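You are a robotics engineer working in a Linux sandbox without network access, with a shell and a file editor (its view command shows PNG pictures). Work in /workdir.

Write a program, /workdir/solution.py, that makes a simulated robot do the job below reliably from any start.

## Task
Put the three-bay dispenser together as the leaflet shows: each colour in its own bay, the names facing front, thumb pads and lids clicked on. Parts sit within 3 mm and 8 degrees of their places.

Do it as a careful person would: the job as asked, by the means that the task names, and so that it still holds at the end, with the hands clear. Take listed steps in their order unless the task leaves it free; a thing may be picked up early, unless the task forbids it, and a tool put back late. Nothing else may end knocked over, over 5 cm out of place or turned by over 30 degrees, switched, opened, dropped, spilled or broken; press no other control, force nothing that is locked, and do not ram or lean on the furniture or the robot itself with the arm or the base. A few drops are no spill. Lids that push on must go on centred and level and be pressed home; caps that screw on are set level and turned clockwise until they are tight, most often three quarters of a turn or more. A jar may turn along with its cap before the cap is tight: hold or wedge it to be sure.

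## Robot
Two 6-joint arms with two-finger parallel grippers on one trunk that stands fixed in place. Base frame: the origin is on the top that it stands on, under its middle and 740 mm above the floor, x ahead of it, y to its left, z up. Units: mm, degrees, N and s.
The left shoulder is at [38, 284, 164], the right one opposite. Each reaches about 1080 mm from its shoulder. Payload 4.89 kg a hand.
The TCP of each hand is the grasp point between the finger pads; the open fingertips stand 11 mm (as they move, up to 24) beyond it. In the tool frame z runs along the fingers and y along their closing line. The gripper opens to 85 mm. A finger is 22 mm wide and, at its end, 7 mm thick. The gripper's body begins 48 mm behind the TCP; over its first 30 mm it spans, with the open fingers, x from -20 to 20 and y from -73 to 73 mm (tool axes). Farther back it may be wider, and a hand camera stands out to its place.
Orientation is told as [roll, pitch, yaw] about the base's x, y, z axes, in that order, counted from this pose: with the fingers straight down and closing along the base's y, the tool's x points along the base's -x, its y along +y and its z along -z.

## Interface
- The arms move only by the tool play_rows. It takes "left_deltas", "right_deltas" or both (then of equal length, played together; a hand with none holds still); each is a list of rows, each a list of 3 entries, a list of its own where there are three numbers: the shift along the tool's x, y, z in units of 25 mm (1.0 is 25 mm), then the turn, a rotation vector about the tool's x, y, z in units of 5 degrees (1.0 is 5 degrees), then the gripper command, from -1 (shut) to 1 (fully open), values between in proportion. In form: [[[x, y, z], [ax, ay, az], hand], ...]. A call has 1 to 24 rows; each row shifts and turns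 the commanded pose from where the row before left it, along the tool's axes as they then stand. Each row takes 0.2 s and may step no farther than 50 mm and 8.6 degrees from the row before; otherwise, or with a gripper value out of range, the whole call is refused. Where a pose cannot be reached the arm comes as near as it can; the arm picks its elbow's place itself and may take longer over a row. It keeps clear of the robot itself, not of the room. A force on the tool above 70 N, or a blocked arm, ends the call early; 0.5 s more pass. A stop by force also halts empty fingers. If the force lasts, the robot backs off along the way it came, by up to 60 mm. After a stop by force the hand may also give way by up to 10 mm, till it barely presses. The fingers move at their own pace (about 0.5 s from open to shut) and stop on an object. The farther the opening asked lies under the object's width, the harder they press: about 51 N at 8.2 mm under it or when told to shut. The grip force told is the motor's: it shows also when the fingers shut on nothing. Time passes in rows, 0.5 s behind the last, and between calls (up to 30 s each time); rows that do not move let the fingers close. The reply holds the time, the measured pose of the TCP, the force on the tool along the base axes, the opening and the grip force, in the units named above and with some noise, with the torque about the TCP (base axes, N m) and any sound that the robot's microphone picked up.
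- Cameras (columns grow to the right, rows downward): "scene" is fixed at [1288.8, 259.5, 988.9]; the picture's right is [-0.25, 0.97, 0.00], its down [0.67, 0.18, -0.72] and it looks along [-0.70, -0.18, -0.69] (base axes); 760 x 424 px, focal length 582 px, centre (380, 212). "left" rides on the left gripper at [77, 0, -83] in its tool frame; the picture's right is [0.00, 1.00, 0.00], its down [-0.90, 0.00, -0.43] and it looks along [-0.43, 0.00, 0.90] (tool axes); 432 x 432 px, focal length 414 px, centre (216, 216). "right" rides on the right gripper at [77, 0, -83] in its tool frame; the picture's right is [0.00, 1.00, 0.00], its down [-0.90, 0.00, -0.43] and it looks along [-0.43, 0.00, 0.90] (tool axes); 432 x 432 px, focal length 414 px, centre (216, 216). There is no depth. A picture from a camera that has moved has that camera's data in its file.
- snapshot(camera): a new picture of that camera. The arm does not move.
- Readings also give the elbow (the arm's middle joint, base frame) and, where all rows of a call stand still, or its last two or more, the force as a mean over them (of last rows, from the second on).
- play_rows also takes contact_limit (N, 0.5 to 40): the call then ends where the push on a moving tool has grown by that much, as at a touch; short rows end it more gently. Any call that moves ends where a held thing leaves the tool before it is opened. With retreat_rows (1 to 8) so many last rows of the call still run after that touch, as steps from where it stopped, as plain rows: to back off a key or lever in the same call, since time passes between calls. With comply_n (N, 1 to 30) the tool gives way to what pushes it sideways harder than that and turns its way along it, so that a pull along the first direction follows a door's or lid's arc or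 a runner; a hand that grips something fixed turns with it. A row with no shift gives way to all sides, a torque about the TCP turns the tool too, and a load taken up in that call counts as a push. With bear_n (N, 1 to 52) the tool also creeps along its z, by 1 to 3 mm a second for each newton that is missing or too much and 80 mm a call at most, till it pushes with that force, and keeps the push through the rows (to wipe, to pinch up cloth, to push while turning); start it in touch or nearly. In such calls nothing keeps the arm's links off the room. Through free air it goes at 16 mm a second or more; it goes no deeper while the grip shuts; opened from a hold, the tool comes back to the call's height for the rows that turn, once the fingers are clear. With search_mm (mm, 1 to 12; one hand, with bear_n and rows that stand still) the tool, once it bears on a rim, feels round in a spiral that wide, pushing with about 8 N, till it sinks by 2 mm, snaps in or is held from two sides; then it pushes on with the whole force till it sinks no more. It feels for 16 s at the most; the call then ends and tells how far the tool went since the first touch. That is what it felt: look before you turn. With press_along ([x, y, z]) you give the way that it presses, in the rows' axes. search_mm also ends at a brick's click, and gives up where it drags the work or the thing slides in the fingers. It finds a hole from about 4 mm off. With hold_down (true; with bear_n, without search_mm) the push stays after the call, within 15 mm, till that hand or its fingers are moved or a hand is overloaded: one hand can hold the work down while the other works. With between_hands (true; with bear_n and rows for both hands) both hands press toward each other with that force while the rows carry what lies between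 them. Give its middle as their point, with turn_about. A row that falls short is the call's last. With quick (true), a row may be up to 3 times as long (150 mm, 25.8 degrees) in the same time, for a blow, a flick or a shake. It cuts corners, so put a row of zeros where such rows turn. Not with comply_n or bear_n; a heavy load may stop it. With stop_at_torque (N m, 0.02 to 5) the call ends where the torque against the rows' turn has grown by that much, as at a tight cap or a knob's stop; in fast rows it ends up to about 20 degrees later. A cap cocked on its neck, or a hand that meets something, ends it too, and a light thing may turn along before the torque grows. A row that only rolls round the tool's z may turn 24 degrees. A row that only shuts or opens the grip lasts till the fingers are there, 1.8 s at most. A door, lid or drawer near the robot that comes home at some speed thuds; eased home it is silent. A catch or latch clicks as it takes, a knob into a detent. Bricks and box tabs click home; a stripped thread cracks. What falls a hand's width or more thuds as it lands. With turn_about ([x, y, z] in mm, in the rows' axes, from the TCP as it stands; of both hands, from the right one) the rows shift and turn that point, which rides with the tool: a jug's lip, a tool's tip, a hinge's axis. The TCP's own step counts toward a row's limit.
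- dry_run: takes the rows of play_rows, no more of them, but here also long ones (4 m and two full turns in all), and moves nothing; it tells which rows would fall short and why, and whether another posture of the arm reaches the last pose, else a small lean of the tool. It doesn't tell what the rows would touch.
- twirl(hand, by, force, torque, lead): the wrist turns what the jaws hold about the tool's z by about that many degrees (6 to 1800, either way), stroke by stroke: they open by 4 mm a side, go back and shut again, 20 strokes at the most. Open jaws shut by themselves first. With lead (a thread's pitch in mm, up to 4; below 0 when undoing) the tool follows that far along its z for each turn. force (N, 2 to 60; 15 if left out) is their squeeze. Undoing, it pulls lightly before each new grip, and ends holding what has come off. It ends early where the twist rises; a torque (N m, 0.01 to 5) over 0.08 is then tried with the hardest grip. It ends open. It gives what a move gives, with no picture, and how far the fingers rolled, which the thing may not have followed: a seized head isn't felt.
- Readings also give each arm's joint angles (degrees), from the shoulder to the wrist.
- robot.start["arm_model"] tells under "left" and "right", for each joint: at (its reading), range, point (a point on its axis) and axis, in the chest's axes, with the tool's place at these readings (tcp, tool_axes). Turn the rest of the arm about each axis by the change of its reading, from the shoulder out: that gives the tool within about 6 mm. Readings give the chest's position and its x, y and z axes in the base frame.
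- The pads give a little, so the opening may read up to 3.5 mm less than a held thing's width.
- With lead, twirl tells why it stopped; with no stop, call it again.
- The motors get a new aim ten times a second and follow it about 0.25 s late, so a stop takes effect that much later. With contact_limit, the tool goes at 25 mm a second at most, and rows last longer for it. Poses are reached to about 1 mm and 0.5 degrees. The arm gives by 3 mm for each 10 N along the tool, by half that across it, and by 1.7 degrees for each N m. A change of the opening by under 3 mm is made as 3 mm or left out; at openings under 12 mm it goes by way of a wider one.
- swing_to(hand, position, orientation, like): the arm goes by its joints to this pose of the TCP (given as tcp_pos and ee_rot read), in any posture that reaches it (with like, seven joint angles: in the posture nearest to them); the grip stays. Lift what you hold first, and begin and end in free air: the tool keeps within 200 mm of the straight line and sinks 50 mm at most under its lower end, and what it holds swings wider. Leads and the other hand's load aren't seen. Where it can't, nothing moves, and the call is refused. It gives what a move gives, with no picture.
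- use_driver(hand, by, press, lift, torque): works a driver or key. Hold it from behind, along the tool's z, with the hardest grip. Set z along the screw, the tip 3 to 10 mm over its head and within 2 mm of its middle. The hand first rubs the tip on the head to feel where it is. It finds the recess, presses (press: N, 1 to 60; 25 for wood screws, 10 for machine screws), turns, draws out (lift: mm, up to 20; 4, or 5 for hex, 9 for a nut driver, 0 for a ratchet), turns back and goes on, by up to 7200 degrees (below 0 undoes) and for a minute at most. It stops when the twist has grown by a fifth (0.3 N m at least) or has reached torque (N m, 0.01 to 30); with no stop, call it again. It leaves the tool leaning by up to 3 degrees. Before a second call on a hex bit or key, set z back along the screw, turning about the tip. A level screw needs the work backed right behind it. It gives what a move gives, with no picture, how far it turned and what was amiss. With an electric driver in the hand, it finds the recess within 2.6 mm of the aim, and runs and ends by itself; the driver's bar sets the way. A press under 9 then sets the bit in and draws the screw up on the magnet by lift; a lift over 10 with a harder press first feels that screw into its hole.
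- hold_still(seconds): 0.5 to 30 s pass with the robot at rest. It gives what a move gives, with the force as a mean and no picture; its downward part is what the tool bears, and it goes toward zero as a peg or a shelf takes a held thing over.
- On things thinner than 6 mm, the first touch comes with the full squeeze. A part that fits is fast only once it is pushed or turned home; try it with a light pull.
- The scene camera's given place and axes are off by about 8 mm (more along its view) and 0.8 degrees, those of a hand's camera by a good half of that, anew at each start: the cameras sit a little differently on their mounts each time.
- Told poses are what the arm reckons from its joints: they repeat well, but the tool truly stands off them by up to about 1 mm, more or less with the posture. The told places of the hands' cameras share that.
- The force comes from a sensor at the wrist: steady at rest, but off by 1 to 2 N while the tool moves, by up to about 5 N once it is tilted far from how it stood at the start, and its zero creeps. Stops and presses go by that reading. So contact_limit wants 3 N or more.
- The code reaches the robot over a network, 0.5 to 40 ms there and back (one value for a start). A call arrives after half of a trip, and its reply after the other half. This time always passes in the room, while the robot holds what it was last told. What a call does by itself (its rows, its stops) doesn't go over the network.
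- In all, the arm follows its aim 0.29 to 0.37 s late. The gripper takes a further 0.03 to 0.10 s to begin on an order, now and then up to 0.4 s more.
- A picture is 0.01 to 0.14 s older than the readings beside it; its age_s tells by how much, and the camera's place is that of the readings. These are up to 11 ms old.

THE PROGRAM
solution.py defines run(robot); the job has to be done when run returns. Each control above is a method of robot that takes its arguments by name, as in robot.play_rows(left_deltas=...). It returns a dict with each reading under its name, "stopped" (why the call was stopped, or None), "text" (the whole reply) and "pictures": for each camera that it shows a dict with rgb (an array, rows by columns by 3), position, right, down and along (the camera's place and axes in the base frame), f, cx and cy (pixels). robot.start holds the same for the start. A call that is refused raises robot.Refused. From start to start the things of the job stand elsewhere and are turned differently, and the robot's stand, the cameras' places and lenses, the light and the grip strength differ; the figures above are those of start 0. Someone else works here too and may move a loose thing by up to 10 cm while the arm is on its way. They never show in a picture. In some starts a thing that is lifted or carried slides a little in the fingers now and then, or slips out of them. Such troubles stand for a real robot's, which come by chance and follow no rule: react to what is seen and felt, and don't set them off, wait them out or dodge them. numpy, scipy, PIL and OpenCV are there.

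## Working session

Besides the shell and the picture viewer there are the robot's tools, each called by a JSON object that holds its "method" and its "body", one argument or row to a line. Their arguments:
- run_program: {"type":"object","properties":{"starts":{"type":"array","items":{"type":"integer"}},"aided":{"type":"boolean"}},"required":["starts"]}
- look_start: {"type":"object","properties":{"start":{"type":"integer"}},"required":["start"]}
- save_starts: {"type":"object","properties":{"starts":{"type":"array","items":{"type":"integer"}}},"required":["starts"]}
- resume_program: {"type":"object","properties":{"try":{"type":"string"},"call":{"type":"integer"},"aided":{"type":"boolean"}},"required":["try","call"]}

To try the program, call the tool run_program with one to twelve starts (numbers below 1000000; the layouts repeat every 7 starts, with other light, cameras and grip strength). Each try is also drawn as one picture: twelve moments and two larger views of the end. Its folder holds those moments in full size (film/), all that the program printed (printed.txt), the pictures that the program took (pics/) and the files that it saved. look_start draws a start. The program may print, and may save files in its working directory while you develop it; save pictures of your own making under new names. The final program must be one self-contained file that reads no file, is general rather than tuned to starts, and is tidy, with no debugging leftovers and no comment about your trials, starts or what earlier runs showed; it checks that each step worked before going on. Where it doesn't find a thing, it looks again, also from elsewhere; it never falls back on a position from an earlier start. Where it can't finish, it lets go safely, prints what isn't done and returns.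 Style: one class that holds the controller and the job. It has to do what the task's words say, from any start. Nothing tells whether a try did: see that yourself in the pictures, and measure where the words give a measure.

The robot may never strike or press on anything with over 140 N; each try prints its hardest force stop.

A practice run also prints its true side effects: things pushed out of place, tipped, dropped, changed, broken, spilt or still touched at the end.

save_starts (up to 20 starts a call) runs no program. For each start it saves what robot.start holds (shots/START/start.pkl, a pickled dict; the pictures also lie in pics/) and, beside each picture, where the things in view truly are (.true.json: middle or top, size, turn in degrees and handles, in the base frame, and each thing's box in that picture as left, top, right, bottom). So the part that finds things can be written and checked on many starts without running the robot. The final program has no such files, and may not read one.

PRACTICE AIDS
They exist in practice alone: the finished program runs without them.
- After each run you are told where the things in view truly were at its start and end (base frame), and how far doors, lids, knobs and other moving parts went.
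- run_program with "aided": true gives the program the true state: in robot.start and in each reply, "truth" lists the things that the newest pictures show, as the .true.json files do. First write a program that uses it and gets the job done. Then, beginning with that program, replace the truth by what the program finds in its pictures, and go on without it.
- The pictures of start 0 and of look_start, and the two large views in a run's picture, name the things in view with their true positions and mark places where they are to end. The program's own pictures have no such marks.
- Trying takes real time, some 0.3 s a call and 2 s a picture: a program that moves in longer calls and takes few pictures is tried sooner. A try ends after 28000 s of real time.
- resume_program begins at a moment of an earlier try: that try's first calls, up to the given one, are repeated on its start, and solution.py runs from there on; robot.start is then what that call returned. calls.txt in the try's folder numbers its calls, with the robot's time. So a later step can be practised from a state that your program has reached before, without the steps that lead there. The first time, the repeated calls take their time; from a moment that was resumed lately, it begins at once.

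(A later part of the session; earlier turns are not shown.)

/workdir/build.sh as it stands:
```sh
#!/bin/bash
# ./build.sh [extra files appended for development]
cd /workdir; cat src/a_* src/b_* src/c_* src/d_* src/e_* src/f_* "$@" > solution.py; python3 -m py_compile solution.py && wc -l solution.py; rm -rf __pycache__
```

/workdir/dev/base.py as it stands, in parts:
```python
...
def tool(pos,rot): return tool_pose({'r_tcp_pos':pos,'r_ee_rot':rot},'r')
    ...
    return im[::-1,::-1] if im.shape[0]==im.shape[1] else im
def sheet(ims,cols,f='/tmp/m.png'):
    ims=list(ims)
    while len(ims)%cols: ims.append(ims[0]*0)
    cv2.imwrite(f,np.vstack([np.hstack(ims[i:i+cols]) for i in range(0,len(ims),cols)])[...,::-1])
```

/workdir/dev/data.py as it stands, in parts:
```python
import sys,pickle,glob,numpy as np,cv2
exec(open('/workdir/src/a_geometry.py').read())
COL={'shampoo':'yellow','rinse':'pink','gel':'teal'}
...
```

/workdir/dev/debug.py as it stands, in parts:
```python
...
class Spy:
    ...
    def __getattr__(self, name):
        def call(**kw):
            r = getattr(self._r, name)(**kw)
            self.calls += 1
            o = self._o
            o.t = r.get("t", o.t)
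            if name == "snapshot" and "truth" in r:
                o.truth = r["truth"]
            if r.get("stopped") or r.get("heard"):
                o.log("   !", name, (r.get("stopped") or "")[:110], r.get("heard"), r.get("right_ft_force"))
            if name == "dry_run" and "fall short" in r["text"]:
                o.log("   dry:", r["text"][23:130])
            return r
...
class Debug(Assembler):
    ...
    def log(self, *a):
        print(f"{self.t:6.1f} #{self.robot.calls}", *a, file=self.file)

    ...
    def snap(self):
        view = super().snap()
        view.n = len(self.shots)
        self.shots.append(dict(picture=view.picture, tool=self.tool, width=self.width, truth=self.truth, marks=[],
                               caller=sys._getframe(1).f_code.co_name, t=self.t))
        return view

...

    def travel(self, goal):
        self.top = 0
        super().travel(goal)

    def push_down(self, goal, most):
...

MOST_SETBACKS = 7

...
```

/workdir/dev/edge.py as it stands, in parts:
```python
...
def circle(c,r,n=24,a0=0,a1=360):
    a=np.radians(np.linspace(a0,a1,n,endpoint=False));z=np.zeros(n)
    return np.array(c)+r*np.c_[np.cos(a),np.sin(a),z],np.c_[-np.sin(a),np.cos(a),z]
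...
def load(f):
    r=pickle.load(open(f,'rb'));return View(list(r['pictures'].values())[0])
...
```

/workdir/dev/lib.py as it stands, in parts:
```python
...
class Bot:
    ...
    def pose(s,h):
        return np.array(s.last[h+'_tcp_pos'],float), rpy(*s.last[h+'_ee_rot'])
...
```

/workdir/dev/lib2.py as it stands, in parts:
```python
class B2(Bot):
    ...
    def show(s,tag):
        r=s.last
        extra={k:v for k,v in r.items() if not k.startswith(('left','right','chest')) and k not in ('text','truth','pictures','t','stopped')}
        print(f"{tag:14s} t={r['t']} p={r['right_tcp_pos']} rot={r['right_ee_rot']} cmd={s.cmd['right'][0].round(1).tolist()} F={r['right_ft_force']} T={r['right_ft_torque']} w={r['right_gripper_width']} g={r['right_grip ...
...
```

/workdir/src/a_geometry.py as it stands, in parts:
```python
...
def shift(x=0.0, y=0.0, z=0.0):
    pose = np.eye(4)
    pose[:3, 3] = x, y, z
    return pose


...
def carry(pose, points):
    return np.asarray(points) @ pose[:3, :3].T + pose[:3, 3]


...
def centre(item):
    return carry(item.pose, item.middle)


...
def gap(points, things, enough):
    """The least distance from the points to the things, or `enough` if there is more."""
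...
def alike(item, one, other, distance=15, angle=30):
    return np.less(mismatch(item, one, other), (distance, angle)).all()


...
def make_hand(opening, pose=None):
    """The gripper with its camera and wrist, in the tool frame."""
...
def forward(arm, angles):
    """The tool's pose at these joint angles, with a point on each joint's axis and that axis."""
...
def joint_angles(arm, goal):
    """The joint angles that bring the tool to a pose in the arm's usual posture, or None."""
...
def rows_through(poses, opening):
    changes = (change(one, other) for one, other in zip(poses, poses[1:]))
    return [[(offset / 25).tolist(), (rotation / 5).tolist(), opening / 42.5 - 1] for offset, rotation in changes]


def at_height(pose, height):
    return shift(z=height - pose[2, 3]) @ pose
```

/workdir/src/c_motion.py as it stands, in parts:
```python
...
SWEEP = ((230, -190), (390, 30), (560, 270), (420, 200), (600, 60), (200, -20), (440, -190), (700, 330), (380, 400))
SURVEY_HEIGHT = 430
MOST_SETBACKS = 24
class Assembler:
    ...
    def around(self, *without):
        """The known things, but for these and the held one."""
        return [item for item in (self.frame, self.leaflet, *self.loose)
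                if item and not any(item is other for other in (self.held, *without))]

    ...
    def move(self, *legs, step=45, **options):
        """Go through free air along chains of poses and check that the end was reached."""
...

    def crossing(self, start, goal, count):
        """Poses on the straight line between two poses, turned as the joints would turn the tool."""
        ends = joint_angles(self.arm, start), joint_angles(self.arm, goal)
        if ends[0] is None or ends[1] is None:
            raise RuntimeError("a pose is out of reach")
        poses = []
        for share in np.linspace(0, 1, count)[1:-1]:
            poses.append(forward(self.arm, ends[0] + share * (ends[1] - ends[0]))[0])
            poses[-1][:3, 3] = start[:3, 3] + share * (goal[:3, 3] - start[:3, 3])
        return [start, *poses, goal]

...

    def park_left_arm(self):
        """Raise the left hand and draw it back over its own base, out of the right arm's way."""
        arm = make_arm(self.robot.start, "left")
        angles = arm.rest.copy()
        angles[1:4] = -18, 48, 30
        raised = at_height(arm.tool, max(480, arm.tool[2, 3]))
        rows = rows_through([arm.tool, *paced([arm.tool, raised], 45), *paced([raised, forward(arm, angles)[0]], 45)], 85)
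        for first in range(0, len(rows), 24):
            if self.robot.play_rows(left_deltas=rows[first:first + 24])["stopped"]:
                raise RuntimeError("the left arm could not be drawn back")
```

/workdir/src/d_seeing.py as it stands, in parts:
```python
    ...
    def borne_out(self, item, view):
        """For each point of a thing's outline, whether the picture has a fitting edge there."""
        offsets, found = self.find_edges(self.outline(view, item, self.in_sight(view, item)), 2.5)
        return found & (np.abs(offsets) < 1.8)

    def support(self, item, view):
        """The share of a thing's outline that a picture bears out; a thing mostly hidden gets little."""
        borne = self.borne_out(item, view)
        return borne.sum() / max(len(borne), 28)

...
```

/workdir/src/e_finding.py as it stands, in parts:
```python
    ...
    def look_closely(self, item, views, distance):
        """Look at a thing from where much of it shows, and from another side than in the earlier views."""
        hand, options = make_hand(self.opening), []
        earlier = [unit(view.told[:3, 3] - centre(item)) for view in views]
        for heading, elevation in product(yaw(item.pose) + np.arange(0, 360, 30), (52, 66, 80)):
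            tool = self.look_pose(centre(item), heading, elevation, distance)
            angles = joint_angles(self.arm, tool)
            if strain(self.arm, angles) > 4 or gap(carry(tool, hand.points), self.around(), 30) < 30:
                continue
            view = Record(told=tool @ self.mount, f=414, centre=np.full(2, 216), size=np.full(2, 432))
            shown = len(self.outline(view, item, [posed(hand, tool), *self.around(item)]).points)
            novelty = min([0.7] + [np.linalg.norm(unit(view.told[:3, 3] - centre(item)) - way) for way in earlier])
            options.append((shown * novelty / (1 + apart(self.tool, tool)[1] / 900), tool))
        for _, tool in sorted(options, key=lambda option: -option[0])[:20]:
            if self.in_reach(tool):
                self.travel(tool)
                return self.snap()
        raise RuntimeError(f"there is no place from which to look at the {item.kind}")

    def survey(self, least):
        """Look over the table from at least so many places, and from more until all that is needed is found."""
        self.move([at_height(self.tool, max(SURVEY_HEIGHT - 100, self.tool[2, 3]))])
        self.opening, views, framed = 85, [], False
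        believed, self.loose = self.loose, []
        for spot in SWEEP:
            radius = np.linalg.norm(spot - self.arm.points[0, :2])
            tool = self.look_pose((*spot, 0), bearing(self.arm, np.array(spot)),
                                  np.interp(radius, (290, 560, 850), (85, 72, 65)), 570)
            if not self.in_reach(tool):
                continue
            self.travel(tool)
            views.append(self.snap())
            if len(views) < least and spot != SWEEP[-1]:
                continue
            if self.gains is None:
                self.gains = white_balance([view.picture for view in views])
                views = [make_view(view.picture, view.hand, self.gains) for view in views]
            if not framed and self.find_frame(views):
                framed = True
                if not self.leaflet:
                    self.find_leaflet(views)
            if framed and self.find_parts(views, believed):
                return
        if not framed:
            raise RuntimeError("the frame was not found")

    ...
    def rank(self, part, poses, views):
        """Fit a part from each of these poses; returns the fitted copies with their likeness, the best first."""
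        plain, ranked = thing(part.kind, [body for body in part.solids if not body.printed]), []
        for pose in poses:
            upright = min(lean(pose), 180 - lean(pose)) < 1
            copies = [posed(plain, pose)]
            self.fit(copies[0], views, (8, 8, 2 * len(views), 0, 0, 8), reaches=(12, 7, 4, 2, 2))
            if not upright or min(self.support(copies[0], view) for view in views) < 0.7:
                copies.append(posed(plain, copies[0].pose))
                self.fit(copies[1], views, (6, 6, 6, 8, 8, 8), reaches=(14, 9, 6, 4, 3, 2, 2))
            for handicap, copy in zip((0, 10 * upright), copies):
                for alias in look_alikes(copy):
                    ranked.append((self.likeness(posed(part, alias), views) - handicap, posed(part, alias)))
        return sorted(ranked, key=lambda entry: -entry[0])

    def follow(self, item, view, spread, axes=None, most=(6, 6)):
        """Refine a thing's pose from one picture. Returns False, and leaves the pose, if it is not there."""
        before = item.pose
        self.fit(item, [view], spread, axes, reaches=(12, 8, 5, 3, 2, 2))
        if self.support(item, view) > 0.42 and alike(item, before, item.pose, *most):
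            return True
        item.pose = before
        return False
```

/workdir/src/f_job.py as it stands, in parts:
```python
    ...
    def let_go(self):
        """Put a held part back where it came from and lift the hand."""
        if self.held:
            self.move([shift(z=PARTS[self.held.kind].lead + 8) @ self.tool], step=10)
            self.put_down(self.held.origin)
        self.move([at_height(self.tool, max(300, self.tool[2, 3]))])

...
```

View /workdir/runs/011_start0/film.png

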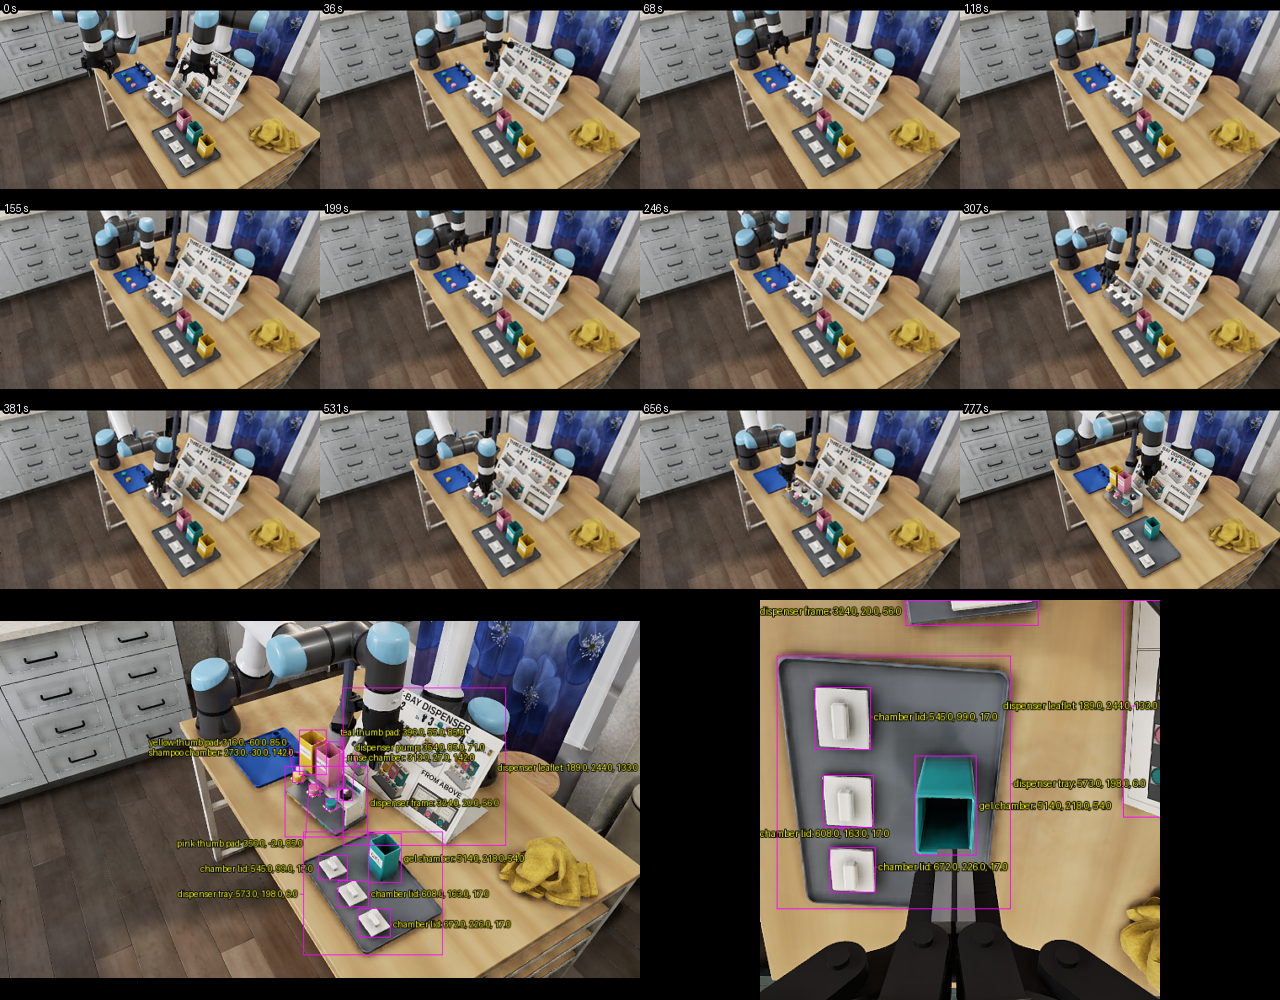

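```bash
cd /workdir && cat > /tmp/p.py <<'E'
import re
def sub(f,a,b,n=1):
    s=open(f).read(); assert s.count(a)>=1,(f,a); open(f,'w').write(s.replace(a,b) if n==0 else s.replace(a,b,n))
s=open('src/c_motion.py').read()
i=s.index('    def crossing('); j=s.index('    def park_left_arm')
s=s[:i]+'''    def crossing(self, goal, height):
        """Poses that lead toward a goal as the joints would go, none below a height; empty if out of reach."""
        ends = [at_least(pose, height) for pose in (self.tool, goal)]
        first, last = (joint_angles(self.arm, pose) for pose in ends)
        if first is None or last is None:
            return []
        between = [at_least(forward(self.arm, angles)[0], height) for angles in np.linspace(first, last, 41)[1:-1]]
        return [ends[0], *between, ends[1]]

    def passable(self, way, goal):
        """Ask the robot whether it can go along a crossing and down to the goal."""
        try:
            rows = rows_through([self.tool, *way[::2], goal], self.opening)
            return bool(way) and "fall short" not in self.robot.dry_run(right_deltas=rows)["text"]
        except self.robot.Refused:
            return False

    def in_reach(self, goal):
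        return self.passable(self.crossing(goal, goal[2, 3] + 60), goal)

    def route(self, goal):
        """The lowest crossing to a goal that clears all known things and that the arm can follow, or None."""
        points = make_hand(max(self.width, self.opening)).points
        if self.held:
            points = np.vstack([points, carry(self.held.hold, self.held.points)])
        height, tries = min(self.tool[2, 3], goal[2, 3]), 0
        while height < HIGHEST and tries < 3:
            way = self.crossing(goal, height)
            swept = np.vstack([carry(shift(z=-10) @ pose, points) for pose in way or [goal]])
            if not way or swept[:, 2].min() > 45 and gap(swept, self.around(), 7) >= 7:
                if self.passable(way, goal):
                    return way
                height, tries = height + 45, tries + 1
            height += 15
        return None

    def travel(self, goal, way=None):
        """Go up, across and down."""
        way = way or self.route(goal)
        if not way:
            raise RuntimeError("the arm finds no way to where it should go")
        self.move(way[:1], way[1:], [goal])

'''+s[j:]
s=s.replace("SURVEY_HEIGHT = 430","HIGHEST = 560")
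s=s.replace("raised = at_height(arm.tool, max(480, arm.tool[2, 3]))","raised = at_least(arm.tool, 480)")
open('src/c_motion.py','w').write(s)
sub('src/a_geometry.py','''    return shift(z=height - pose[2, 3]) @ pose
''','''    return shift(z=height - pose[2, 3]) @ pose


def at_least(pose, height):
    return at_height(pose, max(height, pose[2, 3]))
''')
sub('src/e_finding.py','''            if self.in_reach(tool):
                self.travel(tool)
                return self.snap()''','''            way = self.route(tool)
            if way:
                self.travel(tool, way)
                return self.snap()''')
sub('src/e_finding.py','''        self.move([at_height(self.tool, max(SURVEY_HEIGHT - 100, self.tool[2, 3]))])
''','')
sub('src/e_finding.py','''            if not self.in_reach(tool):
                continue
            self.travel(tool)
''','''            way = self.route(tool)
            if not way:
                continue
            self.travel(tool, way)
''')
sub('src/f_job.py','self.move([at_height(self.tool, max(300, self.tool[2, 3]))])','self.move([at_least(self.tool, 300)])')
sub('src/e_finding.py','''        for pose in poses:
            upright =''','''        for pose in poses:
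            if any(np.linalg.norm(carry(pose, part.middle) - centre(other)) < 25 for other in self.loose) and ranked:
                continue
            upright =''')
sub('src/e_finding.py','''        if self.support(item, view) > 0.42 and alike(item, before, item.pose, *most):''','''        borne = self.borne_out(item, view)
        if borne.sum() >= 0.45 * len(borne) - 4 and alike(item, before, item.pose, *most):''')
sub('src/e_finding.py','''Returns False, and leaves the pose, if it is not there."""''','''Returns False, and leaves the pose, if it is seen to be gone."""''')
sub('dev/debug.py','''    def travel(self, goal):
        self.top = 0
        super().travel(goal)
''','''    def travel(self, goal, way=None):
        super().travel(goal, way)
''')
sub('dev/debug.py','MOST_SETBACKS = 7','MOST_SETBACKS = 9')
E
python3 /tmp/p.py && ./build.sh dev/debug.py
```

```text
1391 solution.py
```

```bash
cd /workdir && cat > /tmp/p.py <<'E'
def sub(f,a,b,n=1):
    s=open(f).read(); assert s.count(a)>=1,(f,a); open(f,'w').write(s.replace(a,b) if n==0 else s.replace(a,b,n))
sub('dev/debug.py','''            if name == "dry_run" and''','''            if name == "play_rows" and " short" in r["text"]:
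                o.log("   SHORT", r["text"][:500].replace("\\n", " | "))
            if name == "dry_run" and''')
E
python3 /tmp/p.py && ./build.sh dev/debug.py; cp /tmp/p.py /tmp/sub_template.py; head -2 /tmp/p.py > dev/sub.py
```

```text
1393 solution.py
```

{"method": "run_program", "body": {
  "starts": [0,1,2,3,4,5,6],
  "aided": true
}}

```text
start 0: the program ran to its end; ended at 650 s after 563 calls; force stops 0; side effects: none; picture: runs/012_start0/film.png
truly, at the start (base frame, mm): dispenser frame middle [324.0, 20.0, 56.0], turned 55.0 degrees; dispenser pump middle [76.0, -207.0, 37.0], turned 48.0 degrees; shampoo chamber middle [601.0, 297.0, 54.0], turned 45.0 degrees; dispenser pump middle [119.0, -159.0, 37.0], turned 48.0 degrees; rinse chamber middle [474.0, 170.0, 54.0], turned 45.0 degrees; dispenser pump middle [163.0, -111.0, 37.0], turned 48.0 degrees; gel chamber middle [537.0, 233.0, 54.0], turned 45.0 degrees; chamber lid middle [544.0, 99.0, 17.0], turned 45.0 degrees; yellow thumb pad middle [197.0, -230.0, 13.0], turned 48.0 degrees; chamber lid middle [608.0, 163.0, 17.0], turned 45.0 degrees; pink thumb pad middle [241.0, -181.0, 13.0], turned 48.0 degrees; chamber lid middle [672.0, 226.0, 17.0], turned 45.0 degrees; teal thumb pad middle [153.0, -278.0, 13.0], turned 48.0 degrees; dispenser tray middle [573.0, 198.0, 6.0], turned 45.0 degrees; dispenser leaflet middle [189.0, 244.0, 133.0], turned 56.0 degrees
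truly, at the end (base frame, mm): dispenser frame middle [324.0, 20.0, 56.0], turned 55.0 degrees; shampoo chamber middle [273.0, -30.0, 142.0], turned 56.0 degrees; rinse chamber middle [313.0, 28.0, 142.0], turned 55.0 degrees; gel chamber middle [353.0, 85.0, 142.0], turned 55.0 degrees; chamber lid middle [313.0, 28.0, 198.0], turned 55.0 degrees; yellow thumb pad middle [316.0, -59.0, 85.0], turned 131.0 degrees; chamber lid middle [353.0, 85.0, 198.0], turned 55.0 degrees; pink thumb pad middle [356.0, -2.0, 85.0], turned 130.0 degrees; chamber lid middle [273.0, -30.0, 198.0], turned 56.0 degrees; teal thumb pad middle [396.0, 55.0, 85.0], turned 128.0 degrees; dispenser tray middle [573.0, 198.0, 6.0], turned 45.0 degrees
[t=488.5 call 422] Looking again: the lid is no longer where it was.
The dispenser is put together.
t 649.5 calls 563 pics 91 cpu 58

start 1: the program ran to its end; ended at 557 s after 491 calls; force stops 0; side effects: none; picture: runs/012_start1/film.png
truly, at the start (base frame, mm): dispenser frame middle [333.0, -14.0, 56.0], turned 36.0 degrees; dispenser pump middle [65.0, -211.0, 37.0], turned 51.0 degrees; shampoo chamber middle [601.0, 297.0, 54.0], turned 45.0 degrees; dispenser pump middle [106.0, -161.0, 37.0], turned 51.0 degrees; rinse chamber middle [474.0, 170.0, 54.0], turned 45.0 degrees; dispenser pump middle [147.0, -110.0, 37.0], turned 51.0 degrees; gel chamber middle [537.0, 233.0, 54.0], turned 45.0 degrees; chamber lid middle [544.0, 99.0, 17.0], turned 45.0 degrees; yellow thumb pad middle [188.0, -227.0, 13.0], turned 51.0 degrees; chamber lid middle [608.0, 163.0, 17.0], turned 45.0 degrees; pink thumb pad middle [229.0, -176.0, 13.0], turned 51.0 degrees; chamber lid middle [672.0, 226.0, 17.0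], turned 45.0 degrees; teal thumb pad middle [146.0, -277.0, 13.0], turned 51.0 degrees; dispenser tray middle [573.0, 198.0, 6.0], turned 45.0 degrees; dispenser leaflet middle [207.0, 257.0, 133.0], turned 44.0 degrees
truly, at the end (base frame, mm): dispenser frame middle [333.0, -14.0, 56.0], turned 36.0 degrees; shampoo chamber middle [270.0, -44.0, 142.0], turned 36.0 degrees; rinse chamber middle [326.0, -4.0, 142.0], turned 36.0 degrees; gel chamber middle [382.0, 38.0, 142.0], turned 36.0 degrees; chamber lid middle [270.0, -44.0, 198.0], turned 36.0 degrees; yellow thumb pad middle [300.0, -87.0, 85.0], turned 116.0 degrees; chamber lid middle [326.0, -4.0, 198.0], turned 36.0 degrees; pink thumb pad middle [357.0, -46.0, 85.0], turned 116.0 degrees; chamber lid middle [382.0, 38.0, 198.0], turned 36.0 degrees; teal thumb pad middle [413.0, -4.0, 85.0], turned 114.0 degrees; dispenser fittings tray middle [149.0, -195.0, 16.0], turned 51.0 degrees
The dispenser is put together.
t 556.7 calls 491 pics 84 cpu 53

start 2: the program ran to its end; ended at 708 s after 714 calls; force stops 0; side effects: none; picture: runs/012_start2/film.png
truly, at the start (base frame, mm): dispenser frame middle [337.0, 8.0, 56.0], turned 24.0 degrees; dispenser pump middle [57.0, -184.0, 37.0], turned 37.0 degrees; shampoo chamber middle [608.0, 287.0, 54.0], turned 46.0 degrees; dispenser pump middle [109.0, -145.0, 37.0], turned 37.0 degrees; rinse chamber middle [481.0, 159.0, 54.0], turned 46.0 degrees; dispenser pump middle [161.0, -106.0, 37.0], turned 37.0 degrees; gel chamber middle [544.0, 223.0, 54.0], turned 46.0 degrees; chamber lid middle [553.0, 89.0, 17.0], turned 46.0 degrees; yellow thumb pad middle [173.0, -229.0, 13.0], turned 37.0 degrees; chamber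 lid middle [616.0, 153.0, 17.0], turned 46.0 degrees; pink thumb pad middle [224.0, -190.0, 13.0], turned 37.0 degrees; chamber lid middle [679.0, 217.0, 17.0], turned 46.0 degrees; teal thumb pad middle [121.0, -268.0, 13.0], turned 37.0 degrees; dispenser leaflet middle [177.0, 245.0, 133.0], turned 38.0 degrees; dispenser tray middle [580.0, 188.0, 6.0], turned 46.0 degrees
truly, at the end (base frame, mm): dispenser frame middle [337.0, 8.0, 56.0], turned 24.0 degrees; shampoo chamber middle [269.0, -8.0, 142.0], turned 25.0 degrees; rinse chamber middle [332.0, 20.0, 142.0], turned 25.0 degrees; gel chamber middle [395.0, 49.0, 142.0], turned 24.0 degrees; chamber lid middle [269.0, -8.0, 198.0], turned 25.0 degrees; yellow thumb pad middle [290.0, -57.0, 85.0], turned 91.0 degrees; chamber lid middle [332.0, 20.0, 198.0], turned 25.0 degrees; pink thumb pad middle [354.0, -28.0, 85.0], turned 96.0 degrees; chamber lid middle [395.0, 49.0, 198.0], turned 24.0 degrees; teal thumb pad middle [418.0, 1.0, 85.0], turned 90.0 degrees; dispenser tray middle [580.0, 188.0, 6.0], turned 46.0 degrees
[t=276.6 call 221] Looking again: the pad is no longer where it was.
The dispenser is put together.
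t 708.2 calls 714 pics 99 cpu 93

start 3: the program ran to its end; ended at 573 s after 494 calls; force stops 1, the hardest at 70 N; side effects: none; picture: runs/012_start3/film.png
truly, at the start (base frame, mm): dispenser frame middle [371.0, 73.0, 56.0], turned 49.0 degrees; dispenser pump middle [107.0, -164.0, 37.0], turned 56.0 degrees; shampoo chamber middle [591.0, 382.0, 54.0], turned 44.0 degrees; dispenser pump middle [144.0, -111.0, 37.0], turned 56.0 degrees; rinse chamber middle [461.0, 258.0, 54.0], turned 44.0 degrees; dispenser pump middle [180.0, -57.0, 37.0], turned 56.0 degrees; gel chamber middle [526.0, 320.0, 54.0], turned 44.0 degrees; chamber lid middle [531.0, 186.0, 17.0], turned 44.0 degrees; yellow thumb pad middle [231.0, -170.0, 13.0], turned 56.0 degrees; chamber lid middle [596.0, 248.0, 17.0], turned 44.0 degrees; pink thumb pad middle [267.0, -116.0, 13.0], turned 56.0 degrees; chamber lid middle [661.0, 310.0, 17.0], turned 44.0 degrees; teal thumb pad middle [194.0, -223.0, 13.0], turned 56.0 degrees; dispenser tray middle [561.0, 284.0, 6.0], turned 44.0 degrees; dispenser leaflet middle [201.0, 248.0, 133.0], turned 56.0 degrees
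truly, at the end (base frame, mm): dispenser frame middle [371.0, 73.0, 56.0], turned 48.0 degrees; shampoo chamber middle [315.0, 28.0, 142.0], turned 48.0 degrees; rinse chamber middle [360.0, 81.0, 142.0], turned 48.0 degrees; gel chamber middle [407.0, 133.0, 142.0], turned 48.0 degrees; chamber lid middle [315.0, 28.0, 198.0], turned 48.0 degrees; yellow thumb pad middle [353.0, -6.0, 85.0], turned 106.0 degrees; chamber lid middle [596.0, 248.0, 17.0], turned 44.0 degrees; pink thumb pad middle [400.0, 47.0, 85.0], turned 73.0 degrees; chamber lid middle [661.0, 310.0, 17.0], turned 44.0 degrees; teal thumb pad middle [447.0, 99.0, 85.0], turned 136.0 degrees; dispenser tray middle [561.0, 284.0, 6.0], turned 44.0 degrees; dispenser leaflet middle [201.0, 248.0, 133.0], turned 56.0 degrees
[t=563.8 call 485] Looking again: there is no way to take the lid.
Looking again: the arm fell short.
Looking again: the arm fell short.
Looking again: the arm fell short.
Looking again: the arm fell short.
Looking again: the arm fell short.
Looking again: the arm fell short.
Looking again: the arm fell short.
Looking again: the arm fell short.
Not done: the lid of bay 2, the lid of bay 3
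The hand could not be drawn clear: the arm fell short.
t 573.2 calls 494 pics 75 cpu 51

start 4: the program ran to its end; ended at 550 s after 483 calls; force stops 0; side effects: none; picture: runs/012_start4/film.png
truly, at the start (base frame, mm): dispenser frame middle [311.0, 72.0, 56.0], turned 44.0 degrees; dispenser pump middle [65.0, -128.0, 37.0], turned 45.0 degrees; shampoo chamber middle [616.0, 356.0, 54.0], turned 45.0 degrees; dispenser pump middle [111.0, -82.0, 37.0], turned 45.0 degrees; rinse chamber middle [489.0, 227.0, 54.0], turned 45.0 degrees; dispenser pump middle [157.0, -37.0, 37.0], turned 45.0 degrees; gel chamber middle [552.0, 291.0, 54.0], turned 45.0 degrees; chamber lid middle [560.0, 157.0, 17.0], turned 45.0 degrees; yellow thumb pad middle [185.0, -157.0, 13.0], turned 45.0 degrees; chamber lid middle [624.0, 221.0, 17.0], turned 45.0 degrees; pink thumb pad middle [231.0, -111.0, 13.0], turned 45.0 degrees; chamber lid middle [687.0, 285.0, 17.0], turned 45.0 degrees; teal thumb pad middle [138.0, -203.0, 13.0], turned 45.0 degrees; dispenser leaflet middle [240.0, 300.0, 133.0], turned 56.0 degrees; dispenser tray middle [588.0, 256.0, 6.0], turned 45.0 degrees
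truly, at the end (base frame, mm): dispenser frame middle [311.0, 72.0, 56.0], turned 44.0 degrees; shampoo chamber middle [253.0, 32.0, 142.0], turned 43.0 degrees; rinse chamber middle [302.0, 81.0, 142.0], turned 45.0 degrees; gel chamber middle [352.0, 129.0, 142.0], turned 44.0 degrees; chamber lid middle [253.0, 32.0, 198.0], turned 43.0 degrees; yellow thumb pad middle [288.0, -5.0, 85.0], turned 87.0 degrees; chamber lid middle [624.0, 221.0, 17.0], turned 45.0 degrees; pink thumb pad middle [339.0, 44.0, 85.0], turned 60.0 degrees; chamber lid middle [687.0, 285.0, 17.0], turned 45.0 degrees; teal thumb pad middle [389.0, 92.0, 85.0], turned 120.0 degrees; dispenser tray middle [588.0, 256.0, 6.0], turned 45.0 degrees
[t=511.8 call 448] Looking again: there is no way to take the lid.
Looking again: the arm fell short.
Looking again: the arm fell short.
Looking again: the arm fell short.
Looking again: the arm fell short.
[t=544.9 call 479] Looking again: there is no way to take the lid.
Looking again: the arm fell short.
Looking again: the arm fell short.
Looking again: the arm fell short.
Not done: the lid of bay 2, the lid of bay 3
The hand could not be drawn clear: the arm fell short.
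t 550.3 calls 483 pics 79 cpu 58

start 5: the program ran to its end; ended at 560 s after 494 calls; force stops 0; side effects: none; picture: runs/012_start5/film.png
truly, at the start (base frame, mm): dispenser frame middle [350.0, 49.0, 56.0], turned 57.0 degrees; dispenser pump middle [70.0, -138.0, 37.0], turned 45.0 degrees; shampoo chamber middle [601.0, 368.0, 54.0], turned 45.0 degrees; dispenser pump middle [116.0, -92.0, 37.0], turned 45.0 degrees; rinse chamber middle [474.0, 240.0, 54.0], turned 45.0 degrees; dispenser pump middle [162.0, -46.0, 37.0], turned 45.0 degrees; gel chamber middle [537.0, 304.0, 54.0], turned 45.0 degrees; chamber lid middle [544.0, 170.0, 17.0], turned 45.0 degrees; yellow thumb pad middle [190.0, -166.0, 13.0], turned 45.0 degrees; chamber lid middle [608.0, 233.0, 17.0], turned 45.0 degrees; pink thumb pad middle [236.0, -120.0, 13.0], turned 45.0 degrees; chamber lid middle [672.0, 297.0, 17.0], turned 45.0 degrees; teal thumb pad middle [144.0, -212.0, 13.0], turned 45.0 degrees; dispenser leaflet middle [146.0, 238.0, 133.0], turned 53.0 degrees; dispenser tray middle [573.0, 269.0, 6.0], turned 45.0 degrees
truly, at the end (base frame, mm): dispenser frame middle [350.0, 48.0, 56.0], turned 57.0 degrees; shampoo chamber middle [302.0, -3.0, 142.0], turned 57.0 degrees; rinse chamber middle [339.0, 56.0, 142.0], turned 57.0 degrees; gel chamber middle [376.0, 114.0, 142.0], turned 57.0 degrees; chamber lid middle [302.0, -3.0, 198.0], turned 57.0 degrees; yellow thumb pad middle [345.0, -32.0, 85.0], turned 104.0 degrees; chamber lid middle [608.0, 233.0, 17.0], turned 45.0 degrees; pink thumb pad middle [383.0, 27.0, 85.0], turned 41.0 degrees; chamber lid middle [672.0, 297.0, 17.0], turned 45.0 degrees; teal thumb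 pad middle [421.0, 86.0, 85.0], turned 133.0 degrees; dispenser tray middle [573.0, 269.0, 6.0], turned 45.0 degrees
[t=515.8 call 455] Looking again: there is no way to take the lid.
Looking again: the arm fell short.
Looking again: the arm fell short.
Looking again: the arm fell short.
Looking again: the arm fell short.
Looking again: the arm fell short.
Looking again: the arm fell short.
Looking again: the arm fell short.
[t=558.0 call 493] Looking again: there is no way to take the lid.
Not done: the lid of bay 2, the lid of bay 3
The hand could not be drawn clear: the arm fell short.
t 560.4 calls 494 pics 80 cpu 58

start 6: the program ran to its end; ended at 685 s after 580 calls; force stops 0; side effects: none; picture: runs/012_start6/film.png
truly, at the start (base frame, mm): dispenser frame middle [343.0, -14.0, 56.0], turned 45.0 degrees; dispenser pump middle [62.0, -175.0, 37.0], turned 37.0 degrees; shampoo chamber middle [601.0, 297.0, 54.0], turned 45.0 degrees; dispenser pump middle [114.0, -136.0, 37.0], turned 37.0 degrees; rinse chamber middle [474.0, 170.0, 54.0], turned 45.0 degrees; dispenser pump middle [166.0, -96.0, 37.0], turned 37.0 degrees; gel chamber middle [537.0, 233.0, 54.0], turned 45.0 degrees; chamber lid middle [544.0, 99.0, 17.0], turned 45.0 degrees; yellow thumb pad middle [177.0, -219.0, 13.0], turned 37.0 degrees; chamber lid middle [608.0, 163.0, 17.0], turned 45.0 degrees; pink thumb pad middle [229.0, -180.0, 13.0], turned 37.0 degrees; chamber lid middle [672.0, 226.0, 17.0], turned 45.0 degrees; teal thumb pad middle [125.0, -258.0, 13.0], turned 37.0 degrees; dispenser tray middle [573.0, 198.0, 6.0], turned 45.0 degrees; dispenser leaflet middle [181.0, 237.0, 133.0], turned 51.0 degrees
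truly, at the end (base frame, mm): dispenser frame middle [344.0, -14.0, 56.0], turned 45.0 degrees; shampoo chamber middle [285.0, -55.0, 142.0], turned 45.0 degrees; rinse chamber middle [335.0, -5.0, 142.0], turned 45.0 degrees; gel chamber middle [383.0, 44.0, 142.0], turned 45.0 degrees; chamber lid middle [285.0, -55.0, 198.0], turned 45.0 degrees; yellow thumb pad middle [322.0, -92.0, 85.0], turned 113.0 degrees; chamber lid middle [335.0, -5.0, 198.0], turned 45.0 degrees; pink thumb pad middle [371.0, -42.0, 85.0], turned 112.0 degrees; chamber lid middle [383.0, 44.0, 198.0], turned 45.0 degrees; teal thumb pad middle [421.0, 7.0, 85.0], turned 108.0 degrees; dispenser fittings tray middle [147.0, -179.0, 16.0], turned 37.0 degrees
The dispenser is put together.
t 685.3 calls 580 pics 88 cpu 55
```

```bash
cd /workdir && for s in 3 4; do echo "== $s"; grep -n "===== lid 1" runs/012_start$s/log.txt | head -1; sed -n '/===== lid 1/,$p' runs/012_start$s/log.txt | cut -c1-420 | head -24; done; grep -n "70 N\|overload\|force on the tool passed\|above" runs/012_start3/log.txt | head; grep "  ! " runs/012_start3/log.txt | grep -v "changed by as much" | cut -c1-200
```

```text
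== 3
211: 553.0 #473 ===== lid 1 cpu 49
 553.0 #473 ===== lid 1 cpu 49
 556.8 #476   look[73] lid heading 134 elev 52
 556.8 #476   rank 4 best 68 rival 21 hollow [0.0] at [594.4 248.3  16.8] err [-1.6  0.3 -0.2] lean 0.0/0 yaw 43.3/44.0
 563.8 #480   look[74] lid heading -47 elev 52
 563.8 #480   rank 5 best 141 rival 13 hollow [0.0, 0.0] at [594.7 248.6  16.9] err [-1.3  0.6 -0.1] lean 0.0/0 yaw 43.2/44.0
 563.8 #480  examined lid None ['68/68', '76/79'] at [594.7 248.6  16.9] err [-1.3  0.6 -0.1] lean 0.0/0 yaw 43.2/44.0
 563.8 #485  plan 2 None
 563.8 #485  plan 0 None
 563.8 #485  plan 0 None
 563.8 #485 SETBACK RuntimeError('there is no way to take the lid') ['turn_over']
 565.9 #486    SHORT t: 565.9 | left_tcp_pos: [232.7, 294.9, 665.7] | left_ee_rot: [-0.1, 0.0, -0.1] | left_ft_force: [0.7, 0.6, -0.4] | left_ft_torque: [-0.09, 0.09, -0.02] | left_gripper_width: 85.2 | left_gripper_force: 0.1 | left_joint angles: [-3.3, -18.0, 0.0, 48.0, 30.0, 89.9, -3.3] | left_elbow: [-69.9, 406.1, 567.9] | right_tcp_pos: [565.0, 278.1, 223.3] | right_ee_rot: [0.5, -12.6, -47.0] | right_ft_force: 
 566.8 #487    SHORT t: 566.8 | left_tcp_pos: [232.7, 295.0, 665.7] | left_ee_rot: [-0.1, 0.0, -0.1] | left_ft_force: [0.2, 0.4, -0.2] | left_ft_torque: [-0.05, 0.02, -0.02] | left_gripper_width: 85.2 | left_gripper_force: 0.1 | left_joint angles: [-3.2, -17.9, 0.0, 48.0, 30.0, 89.9, -3.3] | left_elbow: [-69.9, 406.1, 567.9] | right_tcp_pos: [564.1, 276.0, 231.9] | right_ee_rot: [0.7, -12.6, -47.0] | right_ft_force: 
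 567.7 #488    SHORT t: 567.7 | left_tcp_pos: [232.7, 295.0, 665.7] | left_ee_rot: [-0.1, 0.0, -0.1] | left_ft_force: [0.3, 0.6, 0.0] | left_ft_torque: [-0.08, 0.03, -0.01] | left_gripper_width: 85.2 | left_gripper_force: 0.1 | left_joint angles: [-3.2, -17.9, 0.0, 48.0, 30.0, 89.9, -3.3] | left_elbow: [-69.9, 406.1, 567.9] | right_tcp_pos: [563.3, 274.5, 239.3] | right_ee_rot: [1.0, -12.7, -47.1] | right_ft_force: [
 568.8 #489    SHORT t: 568.8 | left_tcp_pos: [232.7, 295.0, 665.7] | left_ee_rot: [-0.1, 0.0, -0.1] | left_ft_force: [0.3, 0.3, -0.1] | left_ft_torque: [-0.04, 0.04, -0.01] | left_gripper_width: 85.2 | left_gripper_force: 0.1 | left_joint angles: [-3.2, -17.9, 0.0, 48.0, 30.0, 89.9, -3.3] | left_elbow: [-69.9, 406.1, 567.9] | right_tcp_pos: [562.1, 273.1, 246.3] | right_ee_rot: [1.2, -12.7, -47.1] | right_ft_force: 
 569.6 #490    SHORT t: 569.6 | left_tcp_pos: [232.7, 295.0, 665.7] | left_ee_rot: [-0.1, 0.0, -0.1] | left_ft_force: [0.4, 0.4, -0.3] | left_ft_torque: [-0.06, 0.04, -0.02] | left_gripper_width: 85.2 | left_gripper_force: 0.0 | left_joint angles: [-3.2, -17.9, 0.0, 48.0, 30.0, 89.9, -3.3] | left_elbow: [-69.9, 406.1, 567.9] | right_tcp_pos: [561.5, 272.2, 252.8] | right_ee_rot: [1.5, -12.2, -47.1] | right_ft_force: 
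 570.5 #491    SHORT t: 570.5 | left_tcp_pos: [232.7, 295.0, 665.7] | left_ee_rot: [-0.1, 0.0, -0.1] | left_ft_force: [0.3, 0.5, -0.2] | left_ft_torque: [-0.07, 0.04, -0.01] | left_gripper_width: 85.2 | left_gripper_force: 0.1 | left_joint angles: [-3.2, -17.9, 0.0, 48.0, 30.0, 89.9, -3.3] | left_elbow: [-69.9, 406.1, 567.9] | right_tcp_pos: [561.0, 270.7, 258.1] | right_ee_rot: [1.6, -12.2, -47.1] | right_ft_force: 
 571.4 #492    SHORT t: 571.4 | left_tcp_pos: [232.7, 295.0, 665.7] | left_ee_rot: [-0.1, 0.0, -0.1] | left_ft_force: [0.3, 0.5, -0.3] | left_ft_torque: [-0.08, 0.03, -0.01] | left_gripper_width: 85.2 | left_gripper_force: 0.0 | left_joint angles: [-3.2, -17.9, 0.0, 48.0, 30.0, 89.9, -3.3] | left_elbow: [-69.9, 406.1, 567.9] | right_tcp_pos: [559.7, 269.0, 267.5] | right_ee_rot: [2.1, -12.3, -47.2] | right_ft_force: 
 572.3 #493    SHORT t: 572.3 | left_tcp_pos: [232.7, 295.0, 665.7] | left_ee_rot: [-0.1, 0.0, -0.1] | left_ft_force: [0.3, 0.5, -0.1] | left_ft_torque: [-0.07, 0.04, -0.01] | left_gripper_width: 85.2 | left_gripper_force: 0.0 | left_joint angles: [-3.2, -17.9, 0.0, 48.0, 30.0, 89.9, -3.3] | left_elbow: [-69.9, 406.1, 567.9] | right_tcp_pos: [559.2, 267.9, 274.7] | right_ee_rot: [2.5, -12.4, -47.3] | right_ft_force: 
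 573.2 #494    SHORT t: 573.2 | left_tcp_pos: [232.7, 295.0, 665.7] | left_ee_rot: [-0.1, 0.0, -0.1] | left_ft_force: [0.5, 0.4, -0.1] | left_ft_torque: [-0.06, 0.05, -0.02] | left_gripper_width: 85.2 | left_gripper_force: 0.1 | left_joint angles: [-3.2, -17.9, 0.0, 48.0, 30.0, 89.9, -3.3] | left_elbow: [-69.9, 406.1, 567.9] | right_tcp_pos: [558.3, 266.2, 280.5] | right_ee_rot: [2.7, -12.4, -47.3] | right_ft_force: 
== 4
204: 504.2 #436 ===== lid 1 cpu 49
 504.2 #436 ===== lid 1 cpu 49
 507.7 #439   look[70] lid heading 45 elev 52
 507.7 #439   rank 4 best 67 rival -2 hollow [0.0] at [624.1 221.6  16.4] err [ 0.1  0.6 -0.6] lean 0.0/0 yaw 45.4/45.0
 511.8 #442   look[71] lid heading 135 elev 52
 511.8 #442   rank 5 best 133 rival 5 hollow [0.0, 0.0] at [623.8 221.3  16.8] err [-0.2  0.3 -0.2] lean 0.0/0 yaw 45.4/45.0
 511.8 #442  examined lid None ['67/67', '66/66'] at [623.8 221.3  16.8] err [-0.2  0.3 -0.2] lean 0.0/0 yaw 45.4/45.0
 511.8 #448  plan 2 None
 511.8 #448  plan 0 None
 511.8 #448  plan 0 None
 511.8 #448 SETBACK RuntimeError('there is no way to take the lid') ['turn_over']
 514.3 #449    SHORT t: 514.3 | left_tcp_pos: [233.9, 297.6, 665.4] | left_ee_rot: [-0.1, 0.0, -0.1] | left_ft_force: [-0.4, 0.2, 0.7] | left_ft_torque: [-0.03, -0.08, -0.01] | left_gripper_width: 85.1 | left_gripper_force: 0.1 | left_joint angles: [-4.0, -18.0, 0.0, 48.1, 30.1, 89.9, -4.1] | left_elbow: [-71.0, 403.9, 567.9] | right_tcp_pos: [651.9, 192.8, 268.1] | right_ee_rot: [-0.4, -12.6, 135.4] | right_ft_force
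 515.2 #450    SHORT t: 515.2 | left_tcp_pos: [233.9, 297.7, 665.4] | left_ee_rot: [-0.1, 0.0, -0.1] | left_ft_force: [-0.3, 0.3, 0.3] | left_ft_torque: [-0.03, -0.06, -0.01] | left_gripper_width: 85.1 | left_gripper_force: 0.0 | left_joint angles: [-4.1, -18.0, 0.0, 48.1, 30.1, 89.9, -4.1] | left_elbow: [-71.0, 403.9, 567.9] | right_tcp_pos: [650.4, 191.6, 274.8] | right_ee_rot: [-0.7, -12.5, 135.5] | right_ft_force
 516.1 #451    SHORT t: 516.1 | left_tcp_pos: [233.9, 297.7, 665.4] | left_ee_rot: [-0.1, 0.0, -0.1] | left_ft_force: [-0.6, -0.3, 0.1] | left_ft_torque: [0.05, -0.1, 0.0] | left_gripper_width: 85.1 | left_gripper_force: 0.2 | left_joint angles: [-4.1, -18.0, 0.0, 48.1, 30.1, 89.9, -4.1] | left_elbow: [-71.0, 403.9, 567.9] | right_tcp_pos: [650.1, 190.4, 280.0] | right_ee_rot: [-1.0, -12.5, 135.6] | right_ft_force: [
 517.1 #452    SHORT t: 517.1 | left_tcp_pos: [233.9, 297.7, 665.4] | left_ee_rot: [-0.1, 0.0, -0.1] | left_ft_force: [-0.4, 0.0, 0.1] | left_ft_torque: [0.02, -0.09, -0.01] | left_gripper_width: 85.1 | left_gripper_force: 0.1 | left_joint angles: [-4.1, -18.0, 0.0, 48.1, 30.1, 89.9, -4.1] | left_elbow: [-71.0, 403.9, 567.9] | right_tcp_pos: [647.9, 189.2, 289.4] | right_ee_rot: [-1.5, -12.4, 135.7] | right_ft_force:
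 518.2 #453    SHORT t: 518.2 | left_tcp_pos: [233.9, 297.7, 665.4] | left_ee_rot: [-0.1, 0.0, -0.1] | left_ft_force: [-0.2, -0.1, 0.4] | left_ft_torque: [0.03, -0.04, 0.0] | left_gripper_width: 85.1 | left_gripper_force: 0.0 | left_joint angles: [-4.1, -18.0, 0.0, 48.1, 30.1, 89.9, -4.1] | left_elbow: [-71.0, 403.9, 567.9] | right_tcp_pos: [646.9, 188.5, 294.4] | right_ee_rot: [-1.6, -12.4, 135.7] | right_ft_force: 
 531.6 #468 frame True (['0/0', '0/0'], 'at [311.2  72.   56. ] err [ 0.2  0.  -0. ] lean 0.0/0 yaw 44.3/44.0', ('yellow', 'pink', 'teal'), (array([ 1.5,  3.9, -6.1]), array([-0.1, -0. , -0.1])))
 531.6 #468 parts True 5 leaflet [347.7 289.4]
 531.6 #468     lid None ['0/0', '23/40', '66/67', '68/68', '67/67'] at [688.1 285.9  15.5] err [ 1.1  0.9 -1.5] lean 0.0/0 yaw 45.4/45.0
 531.6 #468     lid None ['0/0', '68/68', '66/66', '66/66', '68/68'] at [623.8 221.3  16.8] err [-0.2  0.3 -0.2] lean 0.0/0 yaw 45.4/45.0
 531.6 #468 ===== lid 2 cpu 57
 540.8 #471   look[77] lid heading 45 elev 52
 540.8 #471   rank 4 best 67 rival 20 hollow [0.0] at [623.9 221.4  17. ] err [-0.1  0.4  0. ] lean 0.0/0 yaw 45.5/45.0
 544.9 #474   look[78] lid heading 135 elev 52
 544.9 #474   rank 6 best 133 rival 5 hollow [0.0, 0.0] at [623.7 221.1  17.2] err [-0.3  0.1  0.2] lean 0.0/0 yaw 45.4/45.0
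31:  93.3 #51    ! play_rows stopped in row 1 (right hand): the force on the tool passed its limit at 70 N (the readings are from after the None [-0.2, 0.0, 1.3]
  93.3 #51    ! play_rows stopped in row 1 (right hand): the force on the tool passed its limit at 70 N (the readings are from after the None [-0.2, 0.0, 1.3]
 281.8 #220    ! play_rows  snap [-6.1, -2.8, 28.5]
 331.7 #269    ! play_rows  snap [-4.2, -4.8, 26.2]
 392.5 #328    ! play_rows  snap [-2.2, -4.0, 31.2]
 549.6 #469    ! play_rows  snap [-1.8, -0.8, 16.3]
```

```bash
cd /workdir && sed -n '18,40p' runs/012_start3/log.txt | cut -c1-260; sed -n 44,54p runs/012_start3/calls.txt; grep -n "dry" runs/012_start3/log.txt | tail -5; grep -c dry runs/012_start*/log.txt
```

```text
  45.3 #24     pump None ['70/70', '34/70', '0/0'] at [181.2 -57.4  36. ] err [ 1.2 -0.4 -1. ] lean 0.0/0 yaw 0.3/56.0
  45.3 #24 ===== pump 0 cpu 28
  61.7 #27   look[7] pump heading 121 elev 52
  61.7 #27   rank 2 best 60 rival -99 hollow [0.0] at [179.2 -56.3  34.8] err [-0.8  0.7 -2.2] lean 0.0/0 yaw 3.0/56.0
  65.5 #30   look[8] pump heading 33 elev 52
  65.5 #30   rank 3 best 119 rival -99 hollow [0.0, 0.0] at [179.4 -56.4  35.3] err [-0.6  0.6 -1.7] lean 0.0/0 yaw 0.8/56.0
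  65.5 #30  examined pump None ['65/70', '64/69'] at [179.4 -56.4  35.3] err [-0.6  0.6 -1.7] lean 0.0/0 yaw 0.8/56.0
  65.5 #32  plan 12 ('w', 33.4, 'tilt', 0, 'yaw -89 -> -42', 'lean 0', '[313.6  29.1  38. ]')
  71.1 #35   follow[9] pump True 64/70 moved [1.3 0.1 0. ] [0. 0. 0.] at [180.7 -56.3  35.3] err [ 0.7  0.7 -1.7] lean 0.0/0 yaw 0.8/56.0
  76.8 #40   follow[10] pump True 58/70 moved [-0.2  0.2 -0.1] [ 0.  0. -0.] at [180.5 -56.   35.2] err [ 0.5  1.  -1.8] lean 0.0/0 yaw 0.8/56.0
  83.2 #45  picked pump w 33.2 hold [-0.2  0.  66. ]
  86.7 #48   follow[11] pump True 33/58 moved [ 1.1 -0.  -1. ] [0.2 0.5 0. ] at [314.5  28.9 121. ] err [-0.5  0.9 -3. ] lean 0.4/0 yaw 48.2/103.0
  86.7 #48   follow[11] frame True 102/115 moved [ 0.8  0.7 -0. ] [-0.  -0.   0.1] at [370.7  73.3  56. ] err [-0.3  0.3  0. ] lean 0.0/0 yaw 48.2/49.0
  93.3 #51    ! play_rows stopped in row 1 (right hand): the force on the tool passed its limit at 70 N (the readings are from after the None [-0.2, 0.0, 1.3]
  94.2 #52   push 8 -> -0.5 click False -0.5:2(1,-3) -0.5:1(-1,1) -0.6:-1(-0,1) xy [ 0.1 -0.3]
  96.7 #55   follow[12] frame True 91/105 moved [-0.3  0.1 -0. ] [-0.  -0.  -0.1] at [370.4  73.4  56. ] err [ 0.4  0.4 -0. ] lean 0.0/0 yaw 48.0/48.0
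  96.7 #55   follow[12] pump True 56/61 moved [-0.7  0.9 -0.5] [0.3 0.1 0. ] at [313.7  30.6  70.5] err [-1.3  1.6 -0.5] lean 0.3/0 yaw 48.2/104.0
  96.7 #55 ===== pump 1 cpu 30
  99.4 #58   look[13] pump heading -30 elev 66
  99.4 #58   rank 2 best 58 rival -99 hollow [0.0] at [ 142.9 -110.    35.6] err [-1.1  1.  -1.4] lean 0.0/0 yaw 0.0/56.0
 103.3 #61   look[14] pump heading 61 elev 52
 103.3 #61   rank 3 best 90 rival -99 hollow [0.0, 0.0] at [ 142.7 -109.8   36.4] err [-1.3  1.2 -0.6] lean 0.0/0 yaw 2.5/56.0
 103.3 #61   rank 8 best 90 rival -14 hollow [0.0, 0.0] at [ 142.7 -109.8   36.4] err [-1.3  1.2 -0.6] lean 0.0/0 yaw 2.5/56.0
44 81.7 s play_rows
45 83.2 s play_rows
46 83.5 s dry_run
47 86.7 s play_rows
48 86.7 s snapshot
49 87.9 s play_rows
50 92.2 s play_rows
51 93.3 s play_rows
52 94.2 s play_rows
53 95.2 s play_rows
54 96.7 s play_rows
55: 139.2 #93    dry: hort: row 22 (row 22: the arm would meet the robot's body; short by 13.0 mm and 0.0 degrees; no clear postu
56: 139.2 #94    dry: hort: row 22 (row 22: the arm would meet the robot's body; short by 12.0 mm and 0.0 degrees; no clear postu
126: 338.5 #277    dry: hort: row 9, 10, 11, 12, 13, 14, 15, 16, 17, 18, 19, 20, 21 (row 9: the arm would meet the robot's body; sh
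127: 338.5 #278    dry: hort: row 19, 20, 21, 22 (row 19: the arm would meet the robot's body; short by 2.0 mm and 6.0 degrees; no 
128: 338.5 #279    dry: hort: row 22 (row 22: the arm would meet the robot's body; short by 117.0 mm and 0.0 degrees; no clear post
runs/012_start0/log.txt:16
runs/012_start1/log.txt:18
runs/012_start2/log.txt:111
runs/012_start3/log.txt:6
runs/012_start4/log.txt:9
runs/012_start5/log.txt:3
runs/012_start6/log.txt:13
```

```bash
cd /workdir && cat > dev/show.py <<'E'
# show.py run n1 n2 ... : marked shots
import sys,pickle,cv2,numpy as np
d=pickle.load(open(f'/workdir/runs/{sys.argv[1]}/data.pkl','rb'))
ims=[]; s=1.4 if len(sys.argv)<6 else 1.0
for n in map(int,sys.argv[2:]):
    sh=d[n]; im=cv2.resize(np.asarray(sh['picture']['rgb']),None,fx=s,fy=s,interpolation=cv2.INTER_CUBIC)
    for k,c,pose,px,b in sh['marks']:
        for p,ok in zip(px,b): cv2.circle(im,tuple(np.round(((p+.5)*s-.5)*16).astype(int)),16,(0,255,0) if ok else (255,0,0),-1,cv2.LINE_AA,4)
    im=im[::-1,::-1].copy(); cv2.putText(im,f"{n} {sh['caller']} {sh['t']}",(5,18),0,.55,(255,255,0),2); ims.append(im)
cols=2 if len(ims)<5 else 3
while len(ims)%cols: ims.append(ims[0]*0)
cv2.imwrite('/tmp/m.png',np.vstack([np.hstack(ims[i:i+cols]) for i in range(0,len(ims),cols)])[...,::-1])
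E
python3 dev/show.py 012_start3 10 11 12 9
```

```text
(no output)
```

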